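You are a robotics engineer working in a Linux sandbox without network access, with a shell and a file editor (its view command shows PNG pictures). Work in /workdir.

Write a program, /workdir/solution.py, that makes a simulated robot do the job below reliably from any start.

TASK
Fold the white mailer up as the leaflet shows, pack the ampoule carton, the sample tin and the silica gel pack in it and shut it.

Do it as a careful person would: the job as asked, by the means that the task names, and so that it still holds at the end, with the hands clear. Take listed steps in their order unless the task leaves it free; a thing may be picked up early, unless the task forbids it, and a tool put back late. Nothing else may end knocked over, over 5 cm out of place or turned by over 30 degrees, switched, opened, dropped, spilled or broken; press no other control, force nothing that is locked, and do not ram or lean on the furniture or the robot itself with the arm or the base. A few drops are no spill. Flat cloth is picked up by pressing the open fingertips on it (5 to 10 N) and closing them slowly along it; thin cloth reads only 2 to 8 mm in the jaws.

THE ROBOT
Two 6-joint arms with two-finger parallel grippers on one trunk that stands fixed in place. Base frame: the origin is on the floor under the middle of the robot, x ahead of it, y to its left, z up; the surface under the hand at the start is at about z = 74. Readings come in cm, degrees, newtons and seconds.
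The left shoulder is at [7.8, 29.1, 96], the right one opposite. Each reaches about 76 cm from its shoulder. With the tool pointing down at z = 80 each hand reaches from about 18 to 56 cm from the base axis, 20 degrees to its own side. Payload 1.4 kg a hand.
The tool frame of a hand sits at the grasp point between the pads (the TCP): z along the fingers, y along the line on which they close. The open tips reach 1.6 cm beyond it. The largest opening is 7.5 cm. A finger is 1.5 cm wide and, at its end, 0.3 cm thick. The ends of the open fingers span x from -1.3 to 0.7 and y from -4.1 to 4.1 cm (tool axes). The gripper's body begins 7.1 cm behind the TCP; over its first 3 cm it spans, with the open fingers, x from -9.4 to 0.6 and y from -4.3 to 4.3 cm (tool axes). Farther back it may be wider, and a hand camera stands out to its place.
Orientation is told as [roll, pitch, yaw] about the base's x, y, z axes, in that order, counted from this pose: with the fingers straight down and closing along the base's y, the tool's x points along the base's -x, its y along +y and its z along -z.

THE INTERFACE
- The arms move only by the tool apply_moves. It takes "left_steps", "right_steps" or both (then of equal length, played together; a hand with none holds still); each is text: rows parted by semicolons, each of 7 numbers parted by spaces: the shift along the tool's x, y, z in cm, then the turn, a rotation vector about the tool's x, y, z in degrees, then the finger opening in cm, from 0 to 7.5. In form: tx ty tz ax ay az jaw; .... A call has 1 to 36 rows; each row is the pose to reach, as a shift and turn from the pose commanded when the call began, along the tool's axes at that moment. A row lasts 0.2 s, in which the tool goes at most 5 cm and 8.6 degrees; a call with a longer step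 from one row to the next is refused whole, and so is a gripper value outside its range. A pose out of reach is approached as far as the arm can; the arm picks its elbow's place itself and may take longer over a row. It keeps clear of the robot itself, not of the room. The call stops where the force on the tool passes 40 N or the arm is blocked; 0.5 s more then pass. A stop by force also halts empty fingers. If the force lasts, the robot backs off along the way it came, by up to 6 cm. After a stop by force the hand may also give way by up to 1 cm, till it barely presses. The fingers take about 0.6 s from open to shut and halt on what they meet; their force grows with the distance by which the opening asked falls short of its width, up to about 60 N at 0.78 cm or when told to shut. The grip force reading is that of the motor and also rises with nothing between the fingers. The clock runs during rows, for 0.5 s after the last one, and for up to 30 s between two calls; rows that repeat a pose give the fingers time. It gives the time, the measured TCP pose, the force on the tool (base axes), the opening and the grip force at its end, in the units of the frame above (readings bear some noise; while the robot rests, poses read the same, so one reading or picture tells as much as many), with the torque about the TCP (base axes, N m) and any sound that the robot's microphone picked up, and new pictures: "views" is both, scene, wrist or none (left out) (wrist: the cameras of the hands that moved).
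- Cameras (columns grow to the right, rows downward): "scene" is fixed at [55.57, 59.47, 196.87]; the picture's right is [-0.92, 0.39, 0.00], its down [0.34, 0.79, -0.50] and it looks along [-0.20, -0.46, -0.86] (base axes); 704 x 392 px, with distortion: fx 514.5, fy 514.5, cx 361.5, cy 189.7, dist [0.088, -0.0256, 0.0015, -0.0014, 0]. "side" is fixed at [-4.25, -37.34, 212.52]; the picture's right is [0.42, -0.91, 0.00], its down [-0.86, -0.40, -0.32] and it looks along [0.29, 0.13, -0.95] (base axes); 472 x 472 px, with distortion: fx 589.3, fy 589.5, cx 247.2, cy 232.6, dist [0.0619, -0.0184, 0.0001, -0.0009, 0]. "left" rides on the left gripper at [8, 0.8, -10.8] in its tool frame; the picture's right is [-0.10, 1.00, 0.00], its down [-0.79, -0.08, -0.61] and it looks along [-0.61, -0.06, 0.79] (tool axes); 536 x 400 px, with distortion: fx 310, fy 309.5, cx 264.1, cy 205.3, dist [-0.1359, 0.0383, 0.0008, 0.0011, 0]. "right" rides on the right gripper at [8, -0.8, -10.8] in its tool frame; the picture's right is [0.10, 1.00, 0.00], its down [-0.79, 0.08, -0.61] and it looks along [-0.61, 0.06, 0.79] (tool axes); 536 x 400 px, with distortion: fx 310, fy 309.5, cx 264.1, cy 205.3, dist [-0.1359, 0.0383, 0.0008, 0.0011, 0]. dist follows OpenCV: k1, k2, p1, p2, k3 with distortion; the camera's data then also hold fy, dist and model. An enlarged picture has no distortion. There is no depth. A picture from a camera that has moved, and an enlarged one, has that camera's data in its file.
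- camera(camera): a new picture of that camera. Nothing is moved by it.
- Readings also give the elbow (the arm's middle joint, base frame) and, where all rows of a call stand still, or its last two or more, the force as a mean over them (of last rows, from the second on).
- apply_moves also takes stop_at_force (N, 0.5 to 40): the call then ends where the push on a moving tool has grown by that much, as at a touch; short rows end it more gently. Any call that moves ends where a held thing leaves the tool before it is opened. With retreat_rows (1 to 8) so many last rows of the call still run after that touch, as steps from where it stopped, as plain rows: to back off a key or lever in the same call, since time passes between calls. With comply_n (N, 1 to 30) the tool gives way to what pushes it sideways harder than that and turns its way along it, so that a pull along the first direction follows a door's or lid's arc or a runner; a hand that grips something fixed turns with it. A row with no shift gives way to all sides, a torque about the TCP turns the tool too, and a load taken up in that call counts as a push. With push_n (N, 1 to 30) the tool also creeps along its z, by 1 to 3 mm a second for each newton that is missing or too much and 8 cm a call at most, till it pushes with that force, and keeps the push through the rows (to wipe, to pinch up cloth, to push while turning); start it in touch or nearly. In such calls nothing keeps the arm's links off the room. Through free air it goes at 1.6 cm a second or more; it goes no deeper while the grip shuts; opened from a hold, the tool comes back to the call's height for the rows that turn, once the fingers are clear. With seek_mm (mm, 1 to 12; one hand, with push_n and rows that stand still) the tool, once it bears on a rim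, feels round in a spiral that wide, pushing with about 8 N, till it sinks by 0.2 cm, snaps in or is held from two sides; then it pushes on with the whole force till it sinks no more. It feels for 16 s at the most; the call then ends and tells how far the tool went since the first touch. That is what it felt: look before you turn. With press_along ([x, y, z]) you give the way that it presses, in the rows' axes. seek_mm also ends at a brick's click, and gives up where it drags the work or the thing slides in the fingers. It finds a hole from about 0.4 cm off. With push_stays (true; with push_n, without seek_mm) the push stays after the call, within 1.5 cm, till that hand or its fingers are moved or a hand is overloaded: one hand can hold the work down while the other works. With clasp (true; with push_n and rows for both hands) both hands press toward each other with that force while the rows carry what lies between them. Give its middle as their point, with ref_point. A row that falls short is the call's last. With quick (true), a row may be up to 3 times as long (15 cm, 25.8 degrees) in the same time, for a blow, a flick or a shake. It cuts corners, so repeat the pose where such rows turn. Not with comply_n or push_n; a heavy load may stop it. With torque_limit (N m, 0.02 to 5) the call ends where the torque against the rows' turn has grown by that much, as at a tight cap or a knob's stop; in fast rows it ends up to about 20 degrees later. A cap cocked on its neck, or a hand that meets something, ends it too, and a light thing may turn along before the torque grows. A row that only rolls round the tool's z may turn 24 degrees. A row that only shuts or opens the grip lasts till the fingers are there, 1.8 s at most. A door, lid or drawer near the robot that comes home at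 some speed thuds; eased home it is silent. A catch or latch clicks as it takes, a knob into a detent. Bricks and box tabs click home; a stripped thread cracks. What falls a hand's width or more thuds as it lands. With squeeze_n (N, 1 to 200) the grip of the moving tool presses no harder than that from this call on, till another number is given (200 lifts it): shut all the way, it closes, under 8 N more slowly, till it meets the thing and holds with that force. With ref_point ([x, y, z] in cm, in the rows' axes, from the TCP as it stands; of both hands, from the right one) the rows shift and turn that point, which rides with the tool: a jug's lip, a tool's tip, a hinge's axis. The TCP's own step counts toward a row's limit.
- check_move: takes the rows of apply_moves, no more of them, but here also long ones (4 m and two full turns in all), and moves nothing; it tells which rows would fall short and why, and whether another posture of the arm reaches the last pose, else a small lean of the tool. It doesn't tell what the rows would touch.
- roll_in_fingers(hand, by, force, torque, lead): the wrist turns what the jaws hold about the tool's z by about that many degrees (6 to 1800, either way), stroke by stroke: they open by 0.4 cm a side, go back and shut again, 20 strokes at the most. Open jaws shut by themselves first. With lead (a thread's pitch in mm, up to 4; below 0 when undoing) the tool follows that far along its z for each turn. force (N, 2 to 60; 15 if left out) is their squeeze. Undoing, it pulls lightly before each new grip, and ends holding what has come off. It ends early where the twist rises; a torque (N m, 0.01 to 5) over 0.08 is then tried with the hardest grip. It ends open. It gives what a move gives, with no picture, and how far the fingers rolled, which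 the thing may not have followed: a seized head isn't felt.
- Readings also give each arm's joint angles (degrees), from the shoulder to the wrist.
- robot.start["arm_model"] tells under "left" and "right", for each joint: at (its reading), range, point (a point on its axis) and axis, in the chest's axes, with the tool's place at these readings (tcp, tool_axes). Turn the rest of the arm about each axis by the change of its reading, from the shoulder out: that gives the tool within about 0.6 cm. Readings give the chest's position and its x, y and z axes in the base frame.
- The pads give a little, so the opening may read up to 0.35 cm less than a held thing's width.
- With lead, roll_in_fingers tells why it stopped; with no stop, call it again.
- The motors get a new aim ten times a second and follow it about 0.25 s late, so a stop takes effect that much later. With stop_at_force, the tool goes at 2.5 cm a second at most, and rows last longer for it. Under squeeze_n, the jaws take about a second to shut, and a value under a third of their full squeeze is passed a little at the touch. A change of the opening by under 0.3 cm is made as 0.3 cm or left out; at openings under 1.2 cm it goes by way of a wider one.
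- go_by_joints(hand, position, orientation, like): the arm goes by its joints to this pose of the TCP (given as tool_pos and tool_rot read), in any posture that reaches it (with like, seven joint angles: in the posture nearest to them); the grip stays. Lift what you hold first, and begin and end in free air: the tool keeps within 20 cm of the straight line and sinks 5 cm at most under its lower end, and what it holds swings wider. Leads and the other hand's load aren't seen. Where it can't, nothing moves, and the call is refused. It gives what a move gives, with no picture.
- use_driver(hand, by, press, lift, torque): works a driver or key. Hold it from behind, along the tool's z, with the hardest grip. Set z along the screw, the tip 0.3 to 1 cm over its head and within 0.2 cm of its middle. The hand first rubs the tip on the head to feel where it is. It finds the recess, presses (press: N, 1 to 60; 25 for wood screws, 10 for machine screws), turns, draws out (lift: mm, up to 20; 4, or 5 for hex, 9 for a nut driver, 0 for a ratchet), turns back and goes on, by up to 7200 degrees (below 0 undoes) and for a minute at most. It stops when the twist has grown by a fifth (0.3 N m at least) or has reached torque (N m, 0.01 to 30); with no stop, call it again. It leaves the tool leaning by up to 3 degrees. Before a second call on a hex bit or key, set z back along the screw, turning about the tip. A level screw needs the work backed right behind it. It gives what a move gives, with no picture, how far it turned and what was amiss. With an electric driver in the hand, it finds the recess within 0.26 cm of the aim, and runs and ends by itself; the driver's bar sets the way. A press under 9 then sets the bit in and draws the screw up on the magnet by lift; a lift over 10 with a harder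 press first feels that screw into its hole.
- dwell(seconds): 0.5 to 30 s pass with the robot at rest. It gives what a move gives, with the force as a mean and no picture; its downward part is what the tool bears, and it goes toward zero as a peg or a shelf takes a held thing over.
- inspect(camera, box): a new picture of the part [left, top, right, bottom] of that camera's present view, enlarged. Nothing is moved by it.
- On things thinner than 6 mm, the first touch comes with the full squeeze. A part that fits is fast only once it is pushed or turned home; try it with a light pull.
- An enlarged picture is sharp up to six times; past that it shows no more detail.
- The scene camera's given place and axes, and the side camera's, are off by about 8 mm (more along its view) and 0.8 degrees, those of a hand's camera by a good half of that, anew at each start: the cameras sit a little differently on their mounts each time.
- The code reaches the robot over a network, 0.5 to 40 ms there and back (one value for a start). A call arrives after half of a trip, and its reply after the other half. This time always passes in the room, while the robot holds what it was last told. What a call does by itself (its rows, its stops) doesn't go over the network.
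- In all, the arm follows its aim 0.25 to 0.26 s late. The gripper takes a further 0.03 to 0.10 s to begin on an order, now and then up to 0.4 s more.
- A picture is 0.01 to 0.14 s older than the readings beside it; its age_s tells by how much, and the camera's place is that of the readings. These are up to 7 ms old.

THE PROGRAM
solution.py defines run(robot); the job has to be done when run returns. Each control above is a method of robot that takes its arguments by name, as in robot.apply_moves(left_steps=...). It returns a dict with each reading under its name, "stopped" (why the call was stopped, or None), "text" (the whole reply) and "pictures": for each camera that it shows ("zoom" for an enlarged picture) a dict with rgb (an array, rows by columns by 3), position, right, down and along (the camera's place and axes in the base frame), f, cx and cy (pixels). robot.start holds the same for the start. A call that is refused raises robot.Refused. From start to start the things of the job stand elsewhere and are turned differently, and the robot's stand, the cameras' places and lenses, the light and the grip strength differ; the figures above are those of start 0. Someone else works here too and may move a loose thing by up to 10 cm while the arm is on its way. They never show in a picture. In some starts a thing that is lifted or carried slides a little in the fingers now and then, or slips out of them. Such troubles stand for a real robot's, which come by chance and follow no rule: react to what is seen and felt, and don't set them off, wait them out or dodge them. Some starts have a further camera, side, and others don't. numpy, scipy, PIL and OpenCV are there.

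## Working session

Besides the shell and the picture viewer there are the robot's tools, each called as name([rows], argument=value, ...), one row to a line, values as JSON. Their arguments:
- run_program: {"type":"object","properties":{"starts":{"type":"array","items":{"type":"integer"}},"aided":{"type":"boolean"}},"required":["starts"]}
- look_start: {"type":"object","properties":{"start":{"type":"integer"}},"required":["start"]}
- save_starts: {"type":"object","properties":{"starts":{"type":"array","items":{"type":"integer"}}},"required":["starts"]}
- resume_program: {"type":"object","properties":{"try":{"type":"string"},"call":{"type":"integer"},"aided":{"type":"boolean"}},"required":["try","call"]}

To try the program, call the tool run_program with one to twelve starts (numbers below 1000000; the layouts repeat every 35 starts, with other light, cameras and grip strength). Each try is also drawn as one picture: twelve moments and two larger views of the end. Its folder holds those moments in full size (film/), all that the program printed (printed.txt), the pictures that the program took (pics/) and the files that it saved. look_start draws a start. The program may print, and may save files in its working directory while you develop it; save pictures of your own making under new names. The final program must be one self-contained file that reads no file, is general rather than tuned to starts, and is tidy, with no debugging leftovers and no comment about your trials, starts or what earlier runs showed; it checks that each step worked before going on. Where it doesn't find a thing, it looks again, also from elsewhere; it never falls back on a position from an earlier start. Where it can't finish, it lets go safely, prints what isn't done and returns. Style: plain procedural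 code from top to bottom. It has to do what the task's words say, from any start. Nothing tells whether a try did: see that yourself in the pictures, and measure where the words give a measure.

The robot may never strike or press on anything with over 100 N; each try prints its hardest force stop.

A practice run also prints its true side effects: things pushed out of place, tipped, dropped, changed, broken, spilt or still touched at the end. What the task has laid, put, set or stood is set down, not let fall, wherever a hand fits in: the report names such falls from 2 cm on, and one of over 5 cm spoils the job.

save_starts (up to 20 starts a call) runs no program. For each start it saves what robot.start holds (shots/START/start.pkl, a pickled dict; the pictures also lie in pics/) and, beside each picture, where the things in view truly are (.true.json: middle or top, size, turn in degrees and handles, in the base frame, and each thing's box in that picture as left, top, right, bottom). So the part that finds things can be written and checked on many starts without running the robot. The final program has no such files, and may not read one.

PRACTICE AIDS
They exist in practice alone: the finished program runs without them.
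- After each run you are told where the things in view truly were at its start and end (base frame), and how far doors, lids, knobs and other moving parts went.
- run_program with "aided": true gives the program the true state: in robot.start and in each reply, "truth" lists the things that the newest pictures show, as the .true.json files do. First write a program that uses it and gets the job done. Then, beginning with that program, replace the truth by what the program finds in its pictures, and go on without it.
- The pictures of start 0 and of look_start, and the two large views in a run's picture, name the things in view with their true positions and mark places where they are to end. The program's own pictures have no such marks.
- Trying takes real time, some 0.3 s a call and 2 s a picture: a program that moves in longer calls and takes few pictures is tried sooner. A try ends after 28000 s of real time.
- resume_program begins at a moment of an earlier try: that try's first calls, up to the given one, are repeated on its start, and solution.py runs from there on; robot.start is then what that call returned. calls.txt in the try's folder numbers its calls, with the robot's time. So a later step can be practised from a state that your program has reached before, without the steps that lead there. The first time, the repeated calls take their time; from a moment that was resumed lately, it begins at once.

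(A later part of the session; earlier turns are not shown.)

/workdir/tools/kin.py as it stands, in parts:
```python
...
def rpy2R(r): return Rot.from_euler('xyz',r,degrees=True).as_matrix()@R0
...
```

View /workdir/tmp/a.png

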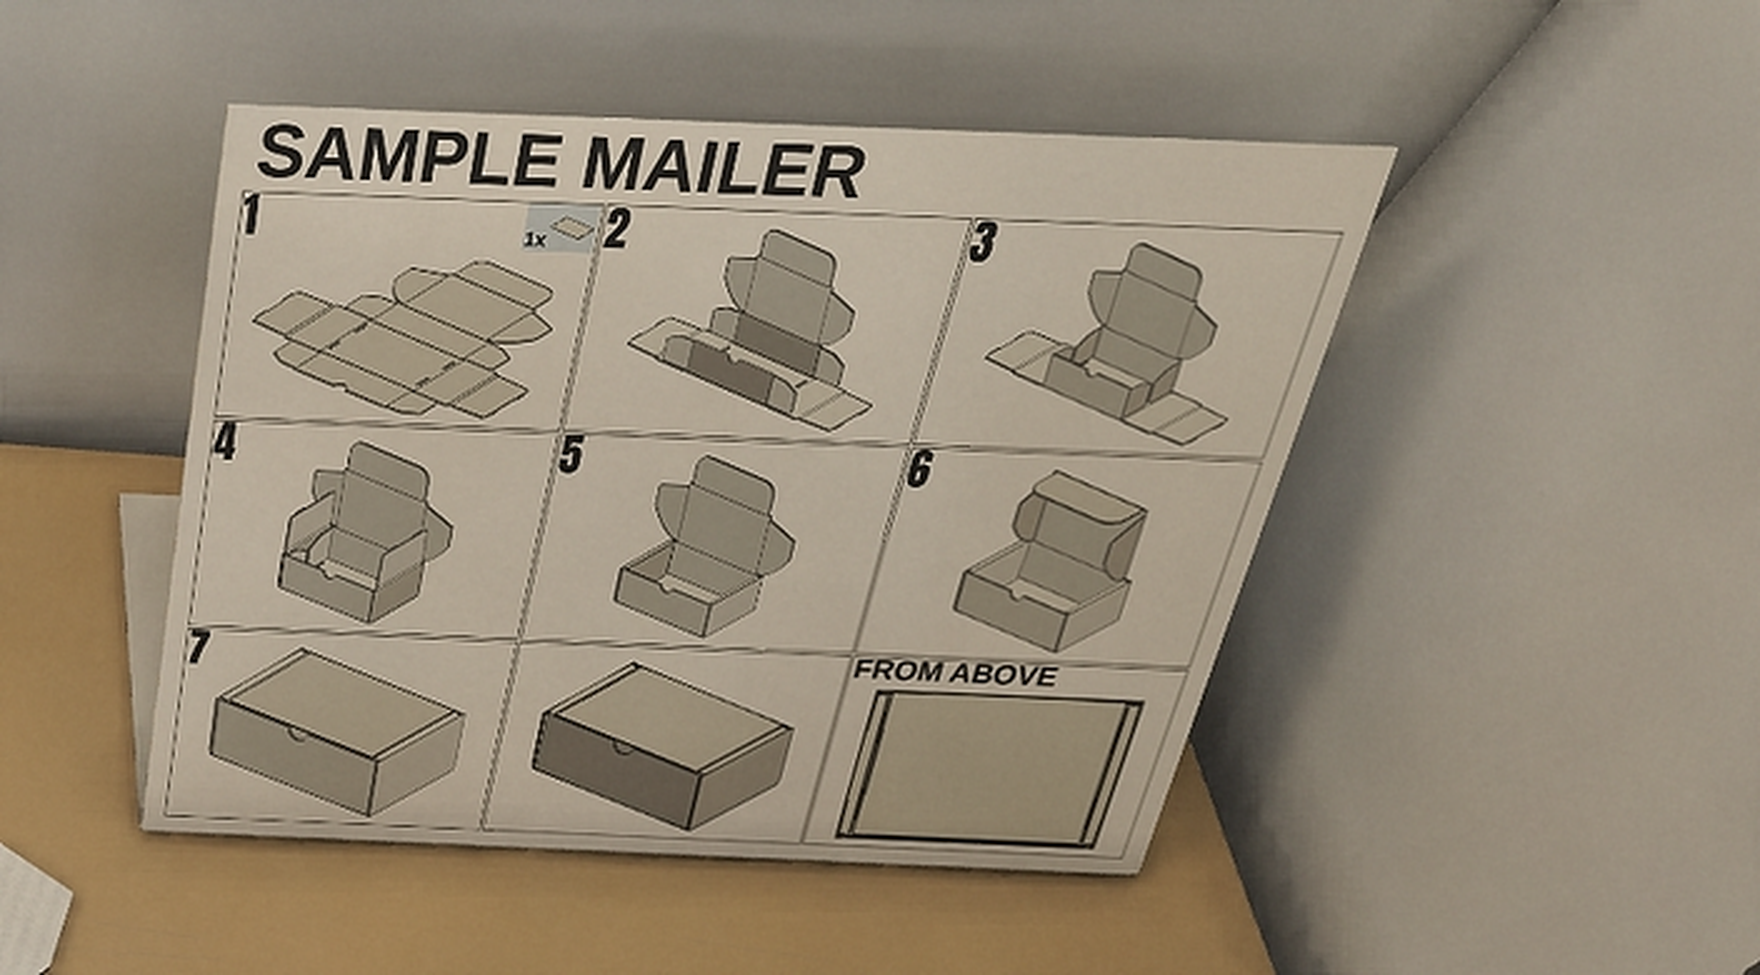

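View /workdir/tmp/b.png

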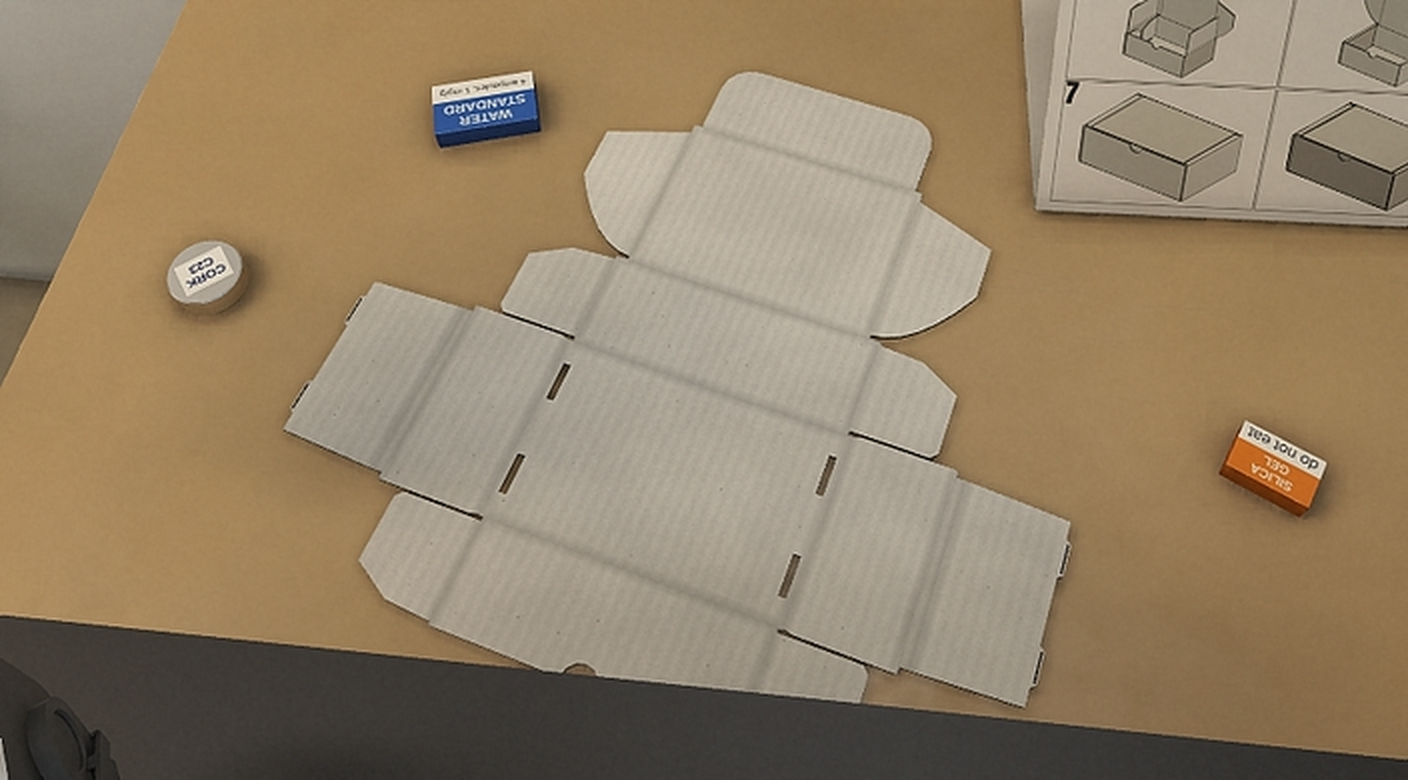

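```bash
cd /workdir; cat > tools/geo.py <<'E'
import json,glob,pickle,collections
import numpy as np
np.set_printoptions(precision=2,suppress=True)
D=collections.defaultdict(list)
for s in range(35):
    T={}
    for f in glob.glob(f'shots/{s}/pics/*.true.json'):
        for t in json.load(open(f))['things']: T[t['name']]=t
    m=T['white mailer']; c=np.array(m['centre'])
    num=0;
    a0=np.radians(m['yaw'])
    # refine yaw
    es=[]
    for k,t in T.items():
        if 'outer wall' in k or 'inner wall' in k or 'wall top' in k:
            d=np.array(t['centre'])-c; sg=1 if 'right' in k else -1
            es.append(((np.arctan2(sg*d[1],sg*d[0])-a0+np.pi)%(2*np.pi)-np.pi))
    a=a0+np.mean(es)
    R=np.array([[np.cos(a),np.sin(a),0],[-np.sin(a),np.cos(a),0],[0,0,1]])
    for k,t in T.items():
        if 'pivot' in t:
            D[k].append(np.r_[R@(np.array(t['centre'])-c),R@(np.array(t['pivot'])-c),R@np.array(t['axis']),R@(np.array(t.get('handles',[c])[0])-c)])
    if 'leaflet' in T: print(s,T['leaflet']['centre'],T['leaflet']['yaw'],'mailer',m['centre'],m['yaw'])
for k in sorted(D): print(k.ljust(32),len(D[k]),np.mean(D[k],0), np.std(D[k],0).max())
E
python3 tools/geo.py
cat > solution.py <<'E'
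import numpy as np, json
def run(robot):
    r=robot.go_by_joints(hand='left',position=[28,20,90],orientation=[0,0,0]); print(r['text'])
    r=robot.go_by_joints(hand='right',position=[30,-25,95],orientation=[0,0,0]); print(r['text'])
    def zoom(cam,p,half):
        c=robot.start['pictures'][cam]
        d=np.array(p)-c['position'];z=d@c['along'];u=c['cx']+c['f']*(d@c['right'])/z;v=c['cy']+c['f']*(d@c['down'])/z
        h=half*c['f']/z
        robot.inspect(camera=cam,box=[int(u-h*1.4),int(v-h),int(u+h*1.4),int(v+h)])
    for o in ([0,-60,0],[90,-60,0],[60,0,0],[0,0,0]):
      try:
        r=robot.go_by_joints(hand='left',position=[42,12,92],orientation=o); print(r['text'])
        zoom('scene',[40,12,96],12)
        zoom('side',[40,12,96],12)
      except robot.Refused as e: print(e)
    r=robot.apply_moves(left_steps='0 0 0 0 0 0 0;0 0 0 0 0 0 0;0 0 0 0 0 0 0',views='wrist');print(r['text'])
    zoom('scene',[40,12,96],12)
    zoom('side',[40,12,96],12)
E
```

```text
white mailer back wall           32 [ 0.    9.15  0.   -0.01  5.89  0.    1.   -0.    0.    0.    0.    0.  ] 0.05234661625146823
white mailer front wall          29 [-0.01 -9.13  0.   -0.   -5.91  0.   -1.    0.    0.    0.    0.    0.  ] 0.03840103529405073
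white mailer left back ear       19 [-11.63   9.01   0.    -9.     9.21   0.     0.     1.     0.   -13.7
   8.62   0.  ] 0.05996779555376956
white mailer left front ear      31 [-11.63  -9.03   0.    -8.99  -9.23   0.     0.     1.     0.   -13.7
  -8.63   0.  ] 0.05191882592983728
white mailer left inner wall     28 [-19.71  -0.     0.   -16.5    0.     0.     0.     1.     0.   -22.14
  -0.     0.  ] 0.0478361173996055
white mailer left lid wing       11 [-10.62  18.2    0.    -8.2   18.     0.     0.     1.     0.   -13.01
  19.37   0.  ] 0.05243105599791581
white mailer left outer wall     32 [-12.59  -0.     0.    -9.33  -0.     0.     0.     1.     0.     0.
   0.     0.  ] 0.044034124388277356
white mailer left wall top       29 [-16.19  -0.01   0.   -15.83  -0.     0.     0.     1.     0.     0.
   0.     0.  ] 0.05461592692452501
white mailer lid                 13 [-0.02 18.15  0.   -0.02 12.39  0.    1.   -0.    0.    0.    0.    0.  ] 0.06300112774417992
white mailer right back ear      26 [11.62  9.01  0.    8.98  9.22  0.    0.   -1.    0.   13.69  8.62  0.  ] 0.05060963914266155
white mailer right front ear     31 [11.62 -9.03  0.    8.99 -9.23  0.   -0.   -1.    0.   13.69 -8.64  0.  ] 0.04435150825406039
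white mailer right inner wall    25 [19.71 -0.01  0.   16.5  -0.01  0.    0.   -1.    0.   22.13 -0.    0.  ] 0.054714396541586816
white mailer right lid wing      10 [10.61 18.19  0.    8.22 17.99  0.   -0.   -1.    0.   13.02 19.39  0.  ] 0.06116352313885411
white mailer right outer wall    33 [12.59 -0.    0.    9.32 -0.01  0.   -0.   -1.    0.    0.    0.    0.  ] 0.04259039038899891
white mailer right wall top      29 [16.18  0.    0.   15.83 -0.01  0.    0.   -1.    0.    0.    0.    0.  ] 0.041847849985418274
white mailer tuck flap           7 [-0.03 26.75  0.   -0.01 23.84  0.    1.    0.    0.   -0.01 28.86  0.  ] 0.08616528360098846
```

run_program(starts=[19], aided=true)

```text
start 19: the program ran to its end; ended at 6 s after 13 calls; force stops 0; side effects: none; picture: runs/005_start19/film.png
truly, at the start (base frame, cm): white mailer middle [40.1, 6.0, 74.1], turned -89.0 degrees; ampoule carton middle [29.4, 35.9, 74.8], turned 7.0 degrees; white mailer inside top [40.5, 6.0, 74.3], turned -89.0 degrees; sample tin middle [58.5, 27.0, 74.8], turned -166.0 degrees; silica gel pack middle [37.7, -22.4, 74.8], turned 93.0 degrees; white mailer left front ear middle [30.9, 17.5, 74.1], turned to -0.0 degrees (shut 90.0, open 0.0); white mailer left wall top middle [39.9, 22.2, 74.1], turned to 0.0 degrees (shut 90.0, open 0.0); white mailer left outer wall middle [39.9, 18.6, 74.1], turned to -0.0 degrees (shut 90.0, open 0.0); white mailer left inner wall middle [39.8, 25.7, 74.1], turned to 0.0 degrees (shut 90.0, open 0.0); white mailer right front ear middle [31.3, -5.7, 74.1], turned to -0.0 degrees (shut 90.0, open 0.0); white mailer front wall middle [31.0, 5.9, 74.1], turned to 0.0 degrees (shut 90.0, open 0.0); white mailer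 left back ear middle [49.0, 17.8, 74.1], turned to 0.0 degrees (shut 90.0, open 0.0); white mailer right outer wall middle [40.3, -6.6, 74.1], turned to -0.0 degrees (shut 90.0, open 0.0); white mailer right wall top middle [40.4, -10.2, 74.1], turned to 0.0 degrees (shut 90.0, open 0.0); white mailer right inner wall middle [40.4, -13.7, 74.1], turned to 0.0 degrees (shut 90.0, open 0.0); white mailer back wall middle [49.3, 6.2, 74.1], turned to -0.0 degrees (shut 90.0, open 0.0)
truly, at the end (base frame, cm): white mailer middle [40.1, 6.0, 74.1], turned -89.0 degrees; ampoule carton middle [29.4, 35.9, 74.8], turned 7.0 degrees; white mailer inside top [40.5, 6.0, 74.3], turned -89.0 degrees; sample tin middle [58.5, 27.0, 74.8], turned -166.0 degrees; silica gel pack middle [37.7, -22.4, 74.8], turned 93.0 degrees; white mailer left outer wall middle [39.9, 18.6, 74.1], turned to -0.0 degrees (shut 90.0, open 0.0); white mailer left back ear middle [49.0, 17.8, 74.1], turned to 0.0 degrees (shut 90.0, open 0.0); white mailer back wall middle [49.3, 6.2, 74.1], turned to -0.0 degrees (shut 90.0, open 0.0); white mailer left wall top middle [39.9, 22.2, 74.1], turned to 0.0 degrees (shut 90.0, open 0.0); white mailer left front ear middle [30.9, 17.5, 74.1], turned to -0.0 degrees (shut 90.0, open 0.0); white mailer front wall middle [31.0, 5.9, 74.1], turned to 0.0 degrees (shut 90.0, open 0.0); white mailer left inner wall middle [39.8, 25.7, 74.1], turned to 0.0 degrees (shut 90.0, open 0.0); white mailer left lid wing middle [58.2, 16.9, 74.1], turned to 0.0 degrees (shut 90.0, open 0.0); white mailer lid middle [58.3, 6.3, 74.1], turned to -0.0 degrees (shut 90.0, open 0.0); white mailer right outer wall middle [40.3, -6.6, 74.1], turned to -0.0 degrees (shut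 90.0, open 0.0); white mailer right inner wall middle [40.4, -13.7, 74.1], turned to 0.0 degrees (shut 90.0, open 0.0)
truly, parts that move: white mailer left front ear turns from 90 (shut) to 0 (open) degrees: -0 at the start, -0 to -0 on the way, -0 at the end; white mailer left wall top turns from 90 (shut) to 0 (open) degrees: 0 at the start, 0 to 0 on the way, 0 at the end; white mailer left outer wall turns from 90 (shut) to 0 (open) degrees: -0 at the start, -0 to -0 on the way, -0 at the end; white mailer left inner wall turns from 90 (shut) to 0 (open) degrees: 0 at the start, 0 to 0 on the way, 0 at the end; white mailer right front ear turns from 90 (shut) to 0 (open) degrees: -0 at the start, -0 to -0 on the way, -0 at the end; white mailer front wall turns from 90 (shut) to 0 (open) degrees: 0 at the start, 0 to 0 on the way, 0 at the end; white mailer left back ear turns from 90 (shut) to 0 (open) degrees: 0 at the start, 0 to 0 on the way, 0 at the end; white mailer right outer wall turns from 90 (shut) to 0 (open) degrees: -0 at the start, -0 to -0 on the way, -0 at the end
ight_torque: [-0.03, -0.01, -0.03]
right_width: 7.51
right_finger_force: 0.0
right_joint angles: [10.1, 4.1, 0.0, 107.1, 68.9, 90.4, 10.3]
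right_elbow: [9.81, -29.31, 122.29]
chest position: [-0.0, 0.01, 96.01]
chest axes: [[1.0, -0.0001, 0.0], [0.0001, 1.0, 0.0], [0.0, 0.0, 1.0]]
time: 3.2
left_tool_pos: [41.95, 11.94, 91.83]
left_tool_rot: [-0.4, -59.6, 0.2]
left_contact_force: [0.5, -1.1, -0.3]
left_torque: [0.02, 0.06, -0.06]
left_width: 7.51
left_finger_force: 0.1
left_joint angles: [37.0, 1.9, 0.0, 135.4, -11.1, 121.1, 21.0]
left_elbow: [8.31, 28.3, 122.39]
right_tool_pos: [29.97, -25.16, 94.99]
right_tool_rot: [-0.5, 0.2, -0.3]
right_contact_force: [1.0, 0.3, 0.2]
right_torque: [-0.05, 0.01, 0.0]
right_width: 7.51
right_finger_force: 0.1
right_joint angles: [9.9, 4.1, 0.0, 107.2, 69.0, 90.5, 10.2]
right_elbow: [9.81, -29.31, 122.29]
chest position: [-0.0, 0.01, 96.01]
chest axes: [[1.0, 0.0, 0.0], [0.0, 1.0, 0.0], [0.0, 0.0, 1.0]]
it found no way there; nothing moved
it found no way there; nothing moved
time: 4.9
left_tool_pos: [42.02, 12.07, 92.04]
left_tool_rot: [0.2, -0.5, -0.4]
left_contact_force: [-3.5, 1.7, -1.1]
left_torque: [0.02, -0.02, 0.01]
left_width: 7.51
left_finger_force: 0.1
left_joint angles: [24.1, 39.7, 0.0, 64.5, 75.4, 90.3, 23.7]
left_elbow: [23.2, 22.29, 116.3]
right_tool_pos: [29.97, -25.15, 94.99]
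right_tool_rot: [-0.5, 0.2, -0.3]
right_contact_force: [1.0, 0.7, 0.6]
right_torque: [-0.01, 0.04, -0.03]
right_width: 7.51
right_finger_force: 0.0
right_joint angles: [9.9, 4.1, 0.0, 107.2, 68.9, 90.4, 10.2]
right_elbow: [9.81, -29.31, 122.29]
chest position: [-0.0, 0.01, 96.01]
chest axes: [[1.0, 0.0, 0.0], [0.0, 1.0, 0.0], [0.0, 0.0, 1.0]]
time: 6.4
left_tool_pos: [41.93, 12.06, 91.91]
left_tool_rot: [0.1, 0.0, -0.2]
left_contact_force: [1.9, -1.5, -0.2]
left_mean force: [0.97, -0.25, 0.26]
left_torque: [0.02, 0.02, -0.02]
left_width: 0.0
left_finger_force: 39.2
left_joint angles: [24.0, 40.0, 0.0, 64.4, 75.7, 90.1, 23.8]
left_elbow: [23.31, 22.29, 116.19]
right_tool_pos: [29.97, -25.15, 94.99]
right_tool_rot: [-0.5, 0.2, -0.3]
right_contact_force: [0.4, 0.4, 0.6]
right_mean force: [0.9, 0.32, 0.3]
right_torque: [-0.08, 0.04, -0.02]
right_width: 7.51
right_finger_force: 0.1
right_joint angles: [9.9, 4.1, 0.0, 107.2, 68.9, 90.4, 10.2]
right_elbow: [9.81, -29.31, 122.29]
left joints allow a turn about the tool's z of: [150.0, -90.0]
chest position: [-0.0, 0.01, 96.01]
chest axes: [[1.0, 0.0, 0.0], [0.0, 1.0, 0.0], [0.0, 0.0, 1.0]]
```

```bash
cd /workdir; cat > tools/mont.py <<'E'
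import sys,glob
from PIL import Image,ImageDraw
# usage: mont.py out cols cellw files...
out,cols,w=sys.argv[1],int(sys.argv[2]),int(sys.argv[3]); fs=sys.argv[4:]
ims=[Image.open(f).convert('RGB') for f in fs]
ims=[m.resize((w,int(m.height*w/m.width)),Image.LANCZOS) for m in ims]
rows=[ims[i:i+cols] for i in range(0,len(ims),cols)]
H=[max(m.height for m in r) for r in rows]
W=Image.new('RGB',(w*cols,sum(H)));y=0;k=0
for r,h in zip(rows,H):
    for i,m in enumerate(r):
        ImageDraw.Draw(m).text((3,3),fs[k].split('/')[-1],fill=(255,255,0));k+=1
        W.paste(m,(i*w,y))
    y+=h
W.save(out)
E
ls runs/005_start19/pics/*.png; python3 tools/mont.py tmp/m.png 3 660 runs/005_start19/pics/*zoom.png runs/005_start19/pics/01*left.png
```

```text
runs/005_start19/pics/000_left.png
runs/005_start19/pics/000_right.png
runs/005_start19/pics/000_scene.png
runs/005_start19/pics/000_side.png
runs/005_start19/pics/004_zoom.png
runs/005_start19/pics/005_zoom.png
runs/005_start19/pics/009_zoom.png
runs/005_start19/pics/010_zoom.png
runs/005_start19/pics/011_left.png
runs/005_start19/pics/013_zoom.png
runs/005_start19/pics/014_zoom.png
```

View /workdir/tmp/m.png

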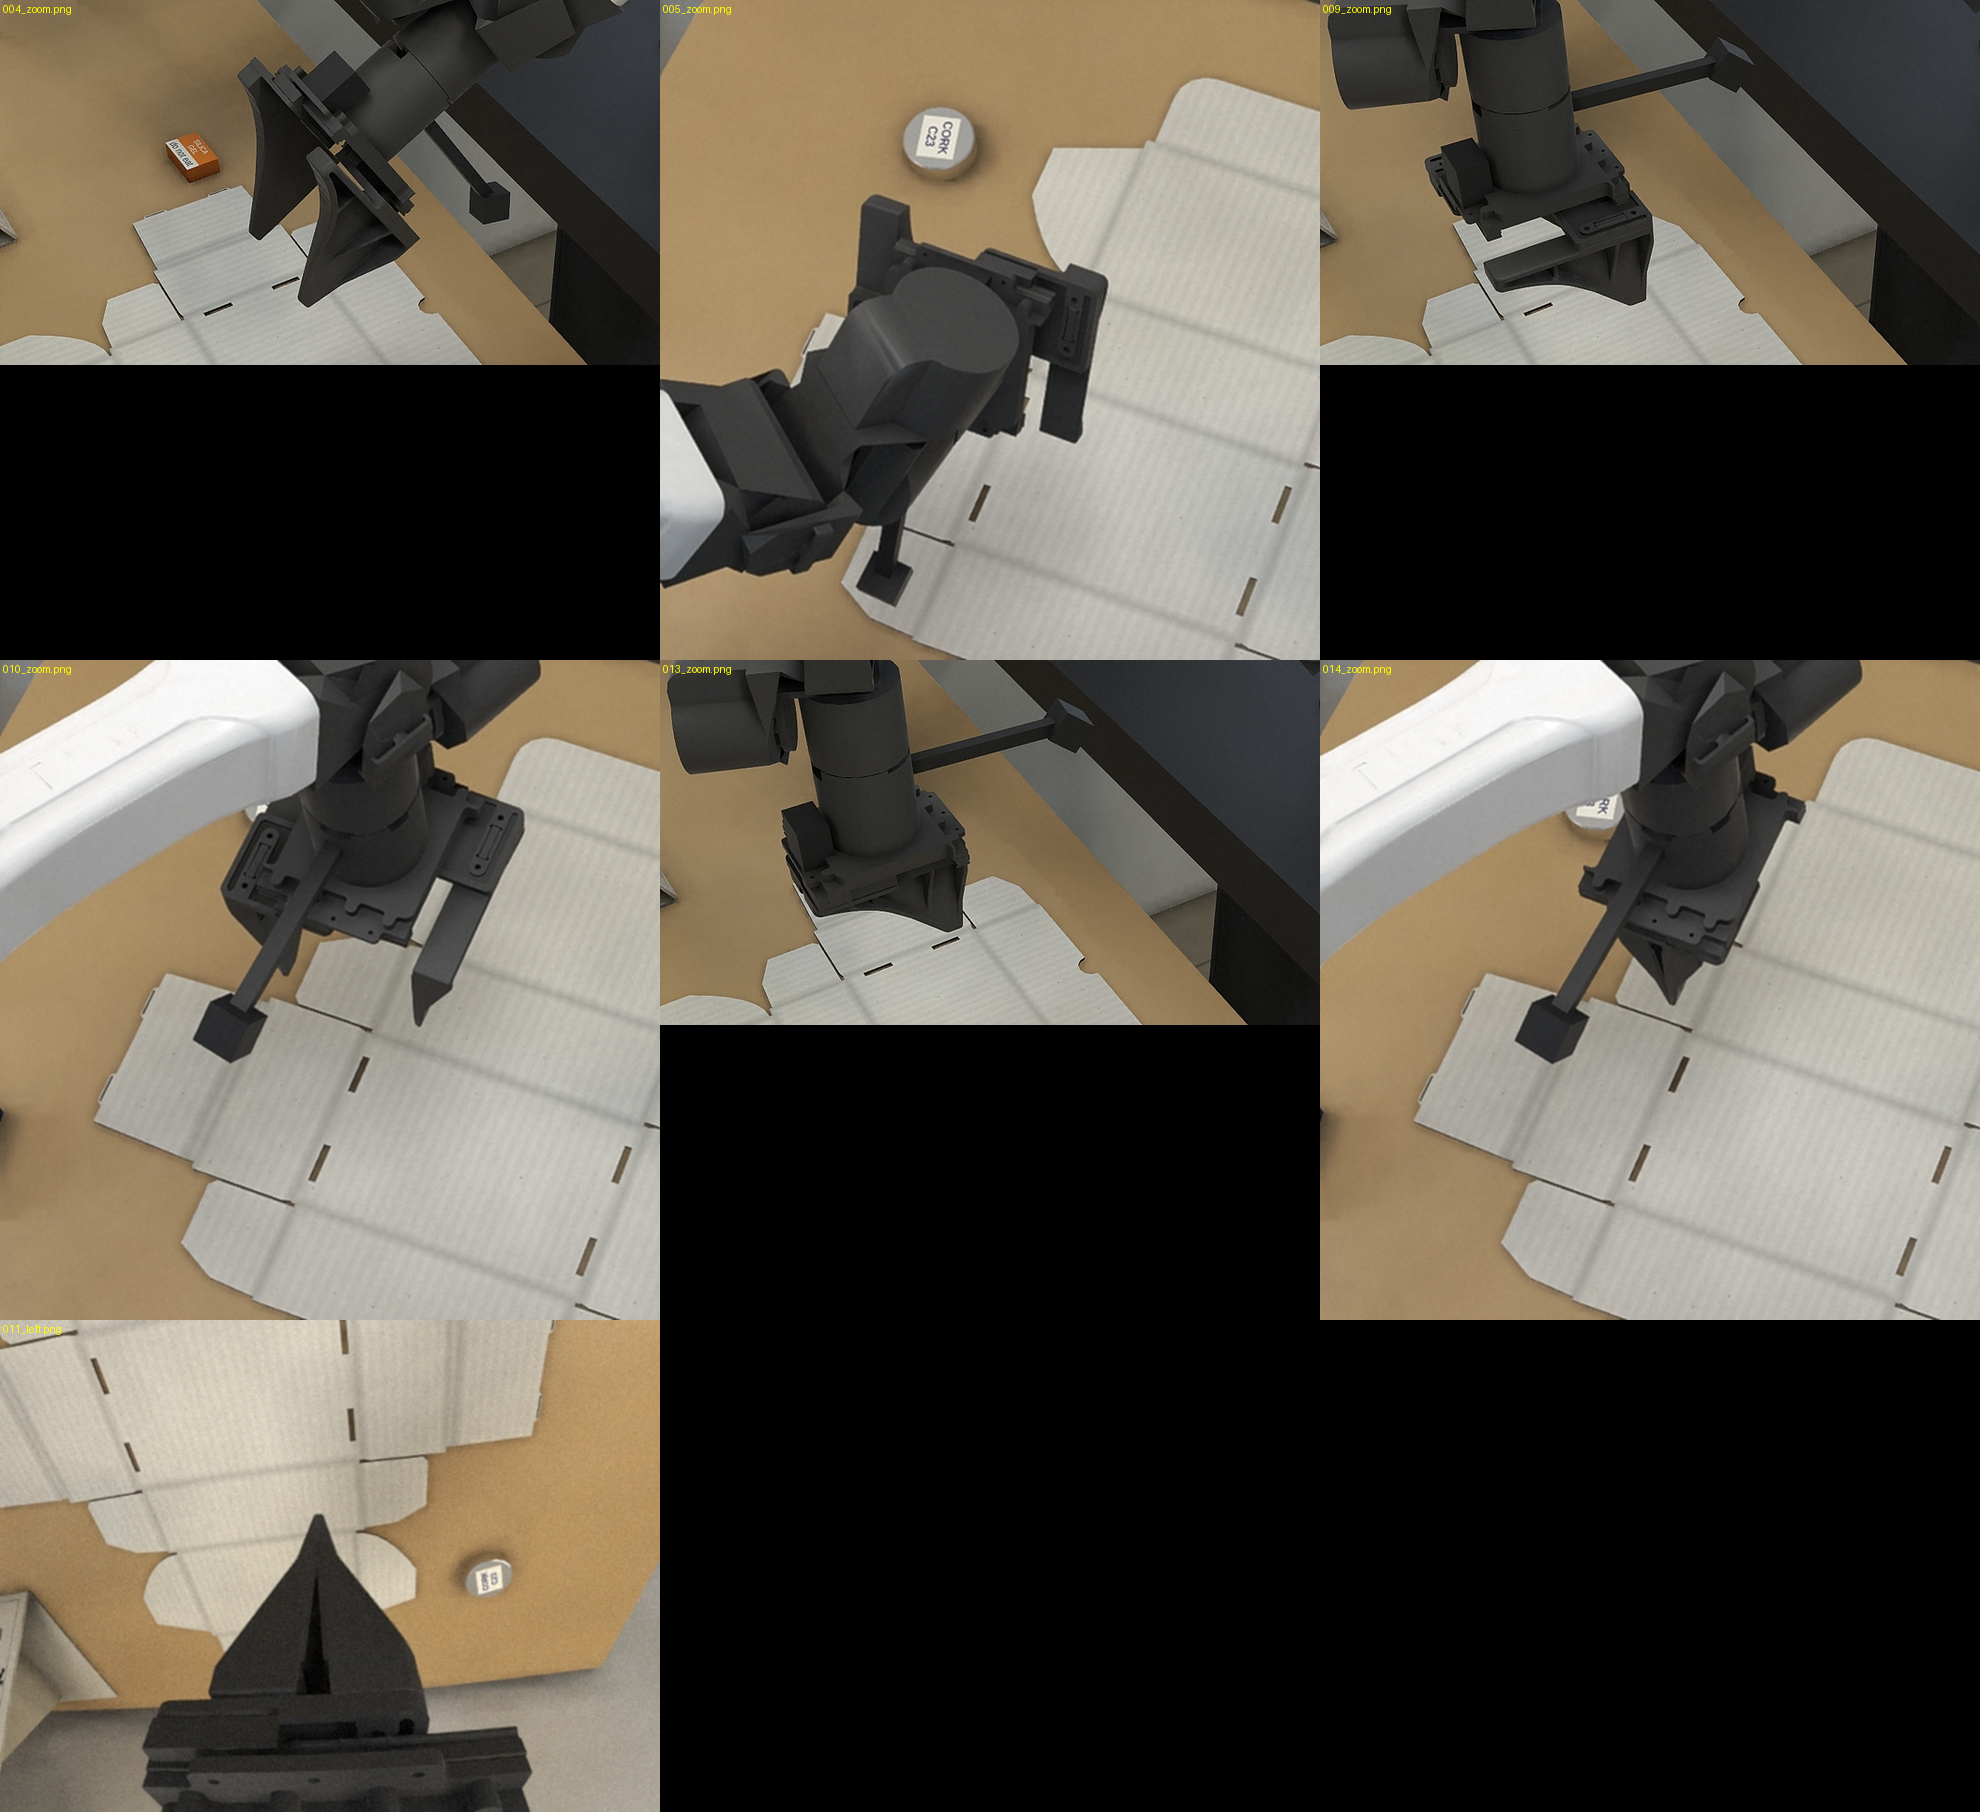

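```bash
cd /workdir; cat > tools/cam.py <<'E'
import json,numpy as np,cv2
from PIL import Image
def load(path):
    c=json.load(open(path.replace('.png','.json')))
    c={k:(np.array(v) if isinstance(v,list) else v) for k,v in c.items()}
    c['rgb']=np.array(Image.open(path).convert('RGB'))
    return c
def proj(c,P):
    d=np.asarray(P,float)-c['position'];z=d@c['along'];x=d@c['right']/z;y=d@c['down']/z
    if 'dist' in c:
        k1,k2,p1,p2,k3=c['dist'];r=x*x+y*y;g=1+k1*r+k2*r*r+k3*r**3
        x,y=x*g+2*p1*x*y+p2*(r+2*x*x),y*g+p1*(r+2*y*y)+2*p2*x*y
    return np.stack([c['cx']+c['f']*x,c['cy']+c.get('fy',c['f'])*y],-1)
E
python3 - <<'E'
import sys; sys.path.insert(0,'tools')
from cam import *
c=load('runs/004_start7/pics/005_zoom.png')
a=np.radians(-104.4);S=30
xs=np.arange(-25,25,1/S);ys=np.arange(32,-15,-1/S)
X,Y=np.meshgrid(xs,ys)
P=np.stack([30.2+X*np.cos(a)-Y*np.sin(a),10.3+X*np.sin(a)+Y*np.cos(a),74.3+0*X],-1)
uv=proj(c,P).astype(np.float32)
im=cv2.remap(c['rgb'],uv[...,0],uv[...,1],cv2.INTER_CUBIC)
for x in [-22.9,-16.5,-15.83,-9.33,9.33,15.83,16.5,22.9]: cv2.line(im,(int((x+25)*S),0),(int((x+25)*S),9999),(255,0,0),1)
for y in [-12.4,-5.9,5.9,12.4,23.85,29.6]: cv2.line(im,(0,int((32-y)*S)),(9999,int((32-y)*S)),(255,0,0),1)
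Image.fromarray(im).save('tmp/a.png')
E
cat > solution.py <<'E'
import numpy as np, json
def run(robot):
    r=robot.go_by_joints(hand='right',position=[35,-10,90],orientation=[0,0,0])
    r=robot.apply_moves(left_steps='0 0 0 0 0 0 1;0 0 0 0 0 0 1',right_steps='0 0 0 0 0 0 7.5;0 0 0 0 0 0 7.5')
    r=robot.go_by_joints(hand='left',position=[42,12,92],orientation=[0,0,0])
    for p,o in (([38,-8,91],[0,-53,90]),([38,-8,91],[0,-45,70]),([38,-8,91],[0,-35,70]),([38,-8,91],[0,-35,50])):
      try:
        r=robot.go_by_joints(hand='right',position=p,orientation=o); print(r['right_tool_pos'],r['right_tool_rot'])
        break
      except robot.Refused as e: print(e)
    for o in ([0,0,0],[0,0,-90],[0,0,60]):
      try:
        r=robot.go_by_joints(hand='left',position=[42,12,92],orientation=o); print(r['left_tool_pos'],r['left_tool_rot'])
        robot.camera(camera='right')
        robot.inspect(camera='right',box=[120,60,420,300])
      except robot.Refused as e: print(e)
E
```

```text
(no output)
```

View /workdir/tmp/a.png

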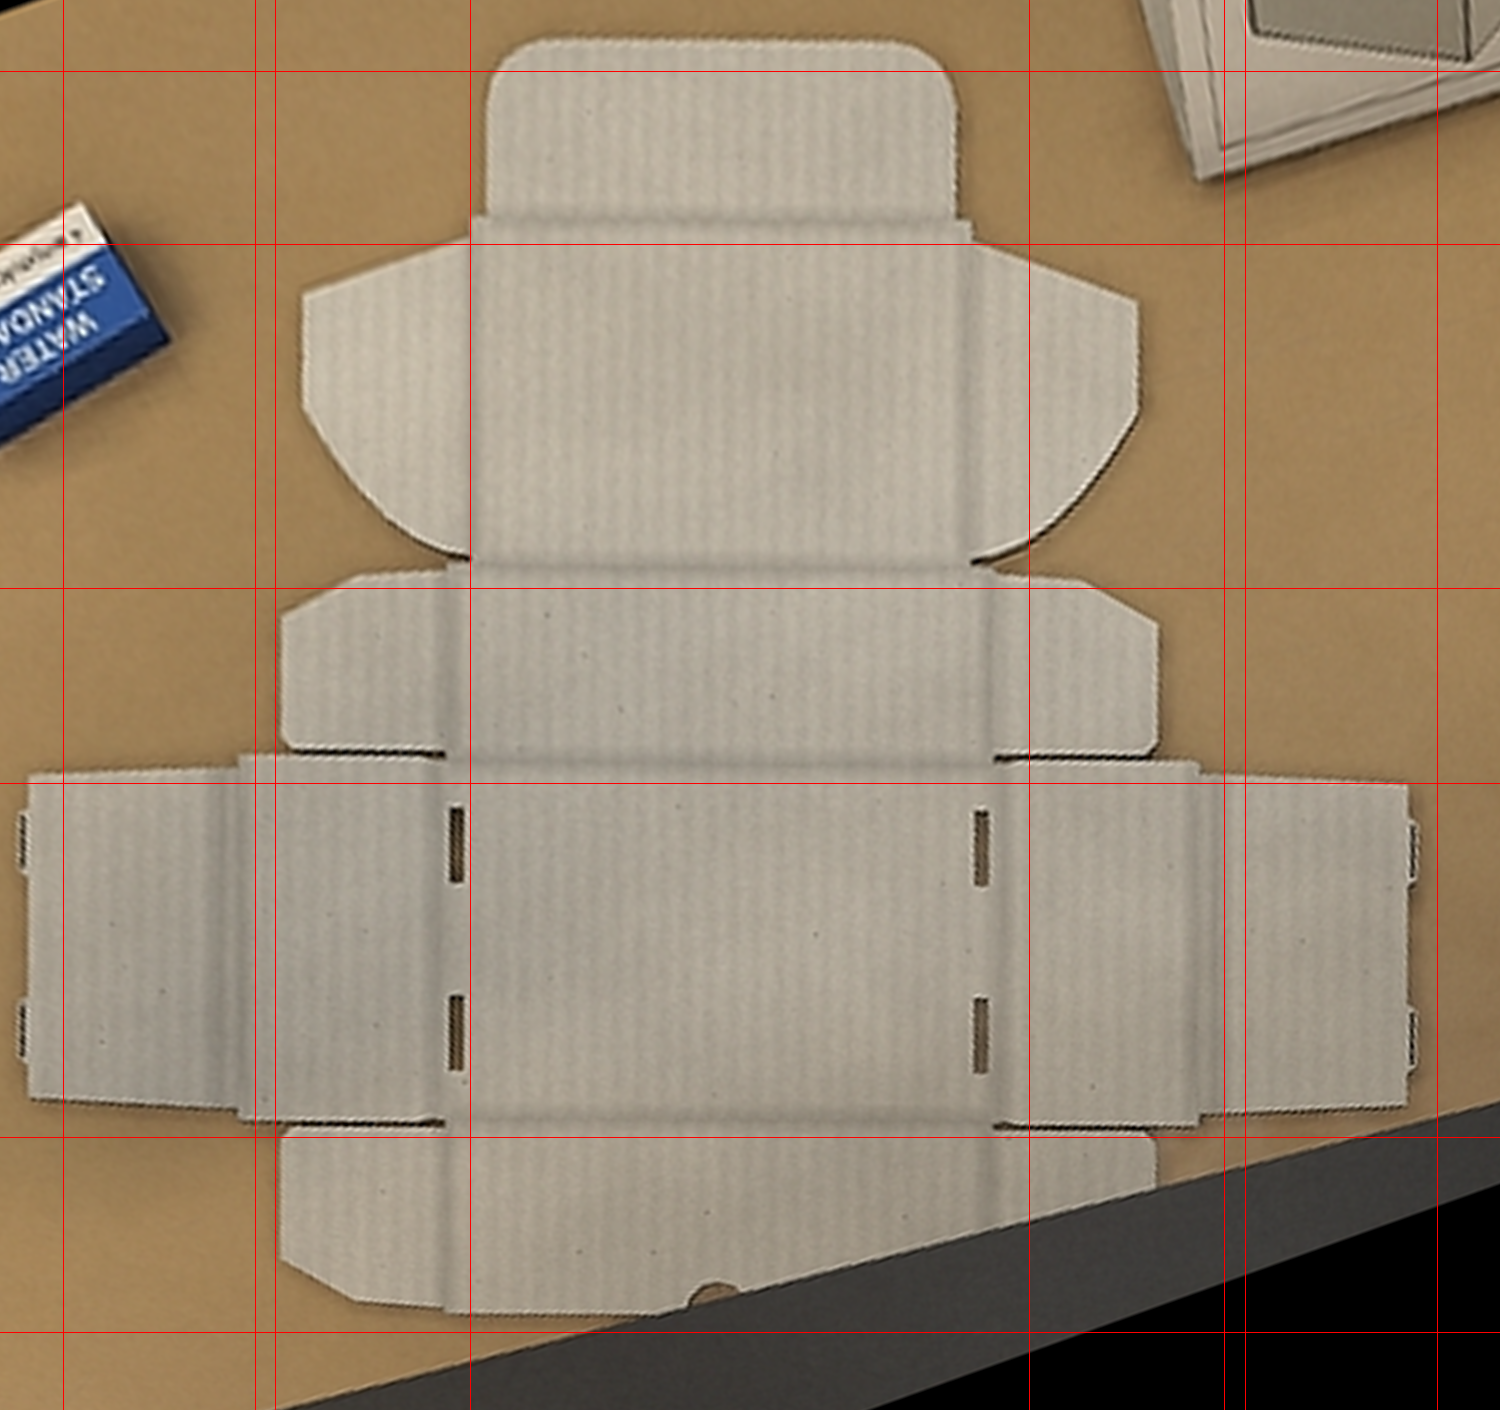

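run_program(starts=[19])

```text
start 19: the program ran to its end; ended at 8 s after 13 calls; force stops 0; side effects: none; picture: runs/006_start19/film.png
truly, at the start (base frame, cm): white mailer middle [40.1, 6.0, 74.1], turned -89.0 degrees; ampoule carton middle [29.4, 35.9, 74.8], turned 7.0 degrees; white mailer inside top [40.5, 6.0, 74.3], turned -89.0 degrees; sample tin middle [58.5, 27.0, 74.8], turned -166.0 degrees; silica gel pack middle [37.7, -22.4, 74.8], turned 93.0 degrees; white mailer left front ear middle [30.9, 17.5, 74.1], turned to -0.0 degrees (shut 90.0, open 0.0); white mailer left wall top middle [39.9, 22.2, 74.1], turned to 0.0 degrees (shut 90.0, open 0.0); white mailer left outer wall middle [39.9, 18.6, 74.1], turned to -0.0 degrees (shut 90.0, open 0.0); white mailer left inner wall middle [39.8, 25.7, 74.1], turned to 0.0 degrees (shut 90.0, open 0.0); white mailer right front ear middle [31.3, -5.7, 74.1], turned to -0.0 degrees (shut 90.0, open 0.0); white mailer front wall middle [31.0, 5.9, 74.1], turned to 0.0 degrees (shut 90.0, open 0.0); white mailer left back ear middle [49.0, 17.8, 74.1], turned to 0.0 degrees (shut 90.0, open 0.0); white mailer right outer wall middle [40.3, -6.6, 74.1], turned to -0.0 degrees (shut 90.0, open 0.0); white mailer right wall top middle [40.4, -10.2, 74.1], turned to 0.0 degrees (shut 90.0, open 0.0); white mailer right inner wall middle [40.4, -13.7, 74.1], turned to 0.0 degrees (shut 90.0, open 0.0); white mailer back wall middle [49.3, 6.2, 74.1], turned to -0.0 degrees (shut 90.0, open 0.0)
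truly, at the end (base frame, cm): white mailer middle [40.1, 6.0, 74.1], turned -89.0 degrees; ampoule carton middle [29.4, 35.9, 74.8], turned 7.0 degrees; white mailer inside top [40.5, 6.0, 74.3], turned -89.0 degrees; sample tin middle [58.5, 27.0, 74.8], turned -166.0 degrees; silica gel pack middle [37.7, -22.4, 74.8], turned 93.0 degrees; white mailer right wall top middle [40.4, -10.2, 74.1], turned to 0.0 degrees (shut 90.0, open 0.0); white mailer right outer wall middle [40.3, -6.6, 74.1], turned to -0.0 degrees (shut 90.0, open 0.0); white mailer right inner wall middle [40.4, -13.7, 74.1], turned to 0.0 degrees (shut 90.0, open 0.0); white mailer right front ear middle [31.3, -5.7, 74.1], turned to -0.0 degrees (shut 90.0, open 0.0); white mailer left outer wall middle [39.9, 18.6, 74.1], turned to -0.0 degrees (shut 90.0, open 0.0); white mailer left back ear middle [49.0, 17.8, 74.1], turned to 0.0 degrees (shut 90.0, open 0.0); white mailer right back ear middle [49.3, -5.5, 74.1], turned to 0.0 degrees (shut 90.0, open 0.0); white mailer back wall middle [49.3, 6.2, 74.1], turned to -0.0 degrees (shut 90.0, open 0.0); white mailer left wall top middle [39.9, 22.2, 74.1], turned to 0.0 degrees (shut 90.0, open 0.0); white mailer left front ear middle [30.9, 17.5, 74.1], turned to -0.0 degrees (shut 90.0, open 0.0); white mailer front wall middle [31.0, 5.9, 74.1], turned to 0.0 degrees (shut 90.0, open 0.0)
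truly, parts that move: white mailer left front ear turns from 90 (shut) to 0 (open) degrees: -0 at the start, -0 to -0 on the way, -0 at the end; white mailer left wall top turns from 90 (shut) to 0 (open) degrees: 0 at the start, 0 to 0 on the way, 0 at the end; white mailer left outer wall turns from 90 (shut) to 0 (open) degrees: -0 at the start, -0 to -0 on the way, -0 at the end; white mailer left inner wall turns from 90 (shut) to 0 (open) degrees: 0 at the start, 0 to 0 on the way, 0 at the end; white mailer right front ear turns from 90 (shut) to 0 (open) degrees: -0 at the start, -0 to -0 on the way, -0 at the end; white mailer front wall turns from 90 (shut) to 0 (open) degrees: 0 at the start, 0 to 0 on the way, 0 at the end; white mailer left back ear turns from 90 (shut) to 0 (open) degrees: 0 at the start, 0 to 0 on the way, 0 at the end; white mailer right outer wall turns from 90 (shut) to 0 (open) degrees: -0 at the start, -0 to -0 on the way, -0 at the end
[37.99, -8.1, 90.88] [0.6, -52.5, 89.3]
[42.13, 12.02, 92.02] [-0.3, -0.4, -0.2]
[41.9, 11.98, 91.91] [-0.2, 0.0, -89.7]
[41.95, 12.01, 91.91] [0.2, 0.0, 59.7]
```

```bash
cd /workdir; python3 - <<'E'
import sys,glob; sys.path.insert(0,'tools')
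from cam import *
from kin import *
ims=[]
for f,(p,o),pl in zip(sorted(glob.glob('runs/006_start19/pics/0*right.png'))[1:],[([42.13, 12.02, 92.02],[-0.3, -0.4, -0.2]),([41.9, 11.98, 91.91],[-0.2, 0.0, -89.7]),([41.95, 12.01, 91.91],[0.2, 0.0, 59.7])],'xyy'):
    c=load(f);R=rpy2R(o);S=30
    U,Z=np.meshgrid(np.arange(-12,10,1/S),np.arange(-14,4,1/S))
    Q=np.stack([U,0*U-.5,Z],-1) if pl=='x' else np.stack([0*U,U,Z],-1)
    uv=proj(c,Q@R.T+p).astype(np.float32)
    im=cv2.remap(c['rgb'],uv[...,0],uv[...,1],cv2.INTER_CUBIC)
    im=(255*(im/255.)**0.6).astype(np.uint8)
    for k in range(-14,11,2):
        cv2.line(im,((k+12)*S,0),((k+12)*S,999),(255,0,0) if k else (0,255,0),1);cv2.line(im,(0,(k+14)*S),(999,(k+14)*S),(255,0,0) if k else (0,255,0),1)
    ims.append(im)
Image.fromarray(np.hstack(ims)).save('tmp/a.png')
E
python3 tools/mont.py tmp/m.png 3 600 runs/006_start19/pics/*zoom.png
```

```text
(no output)
```

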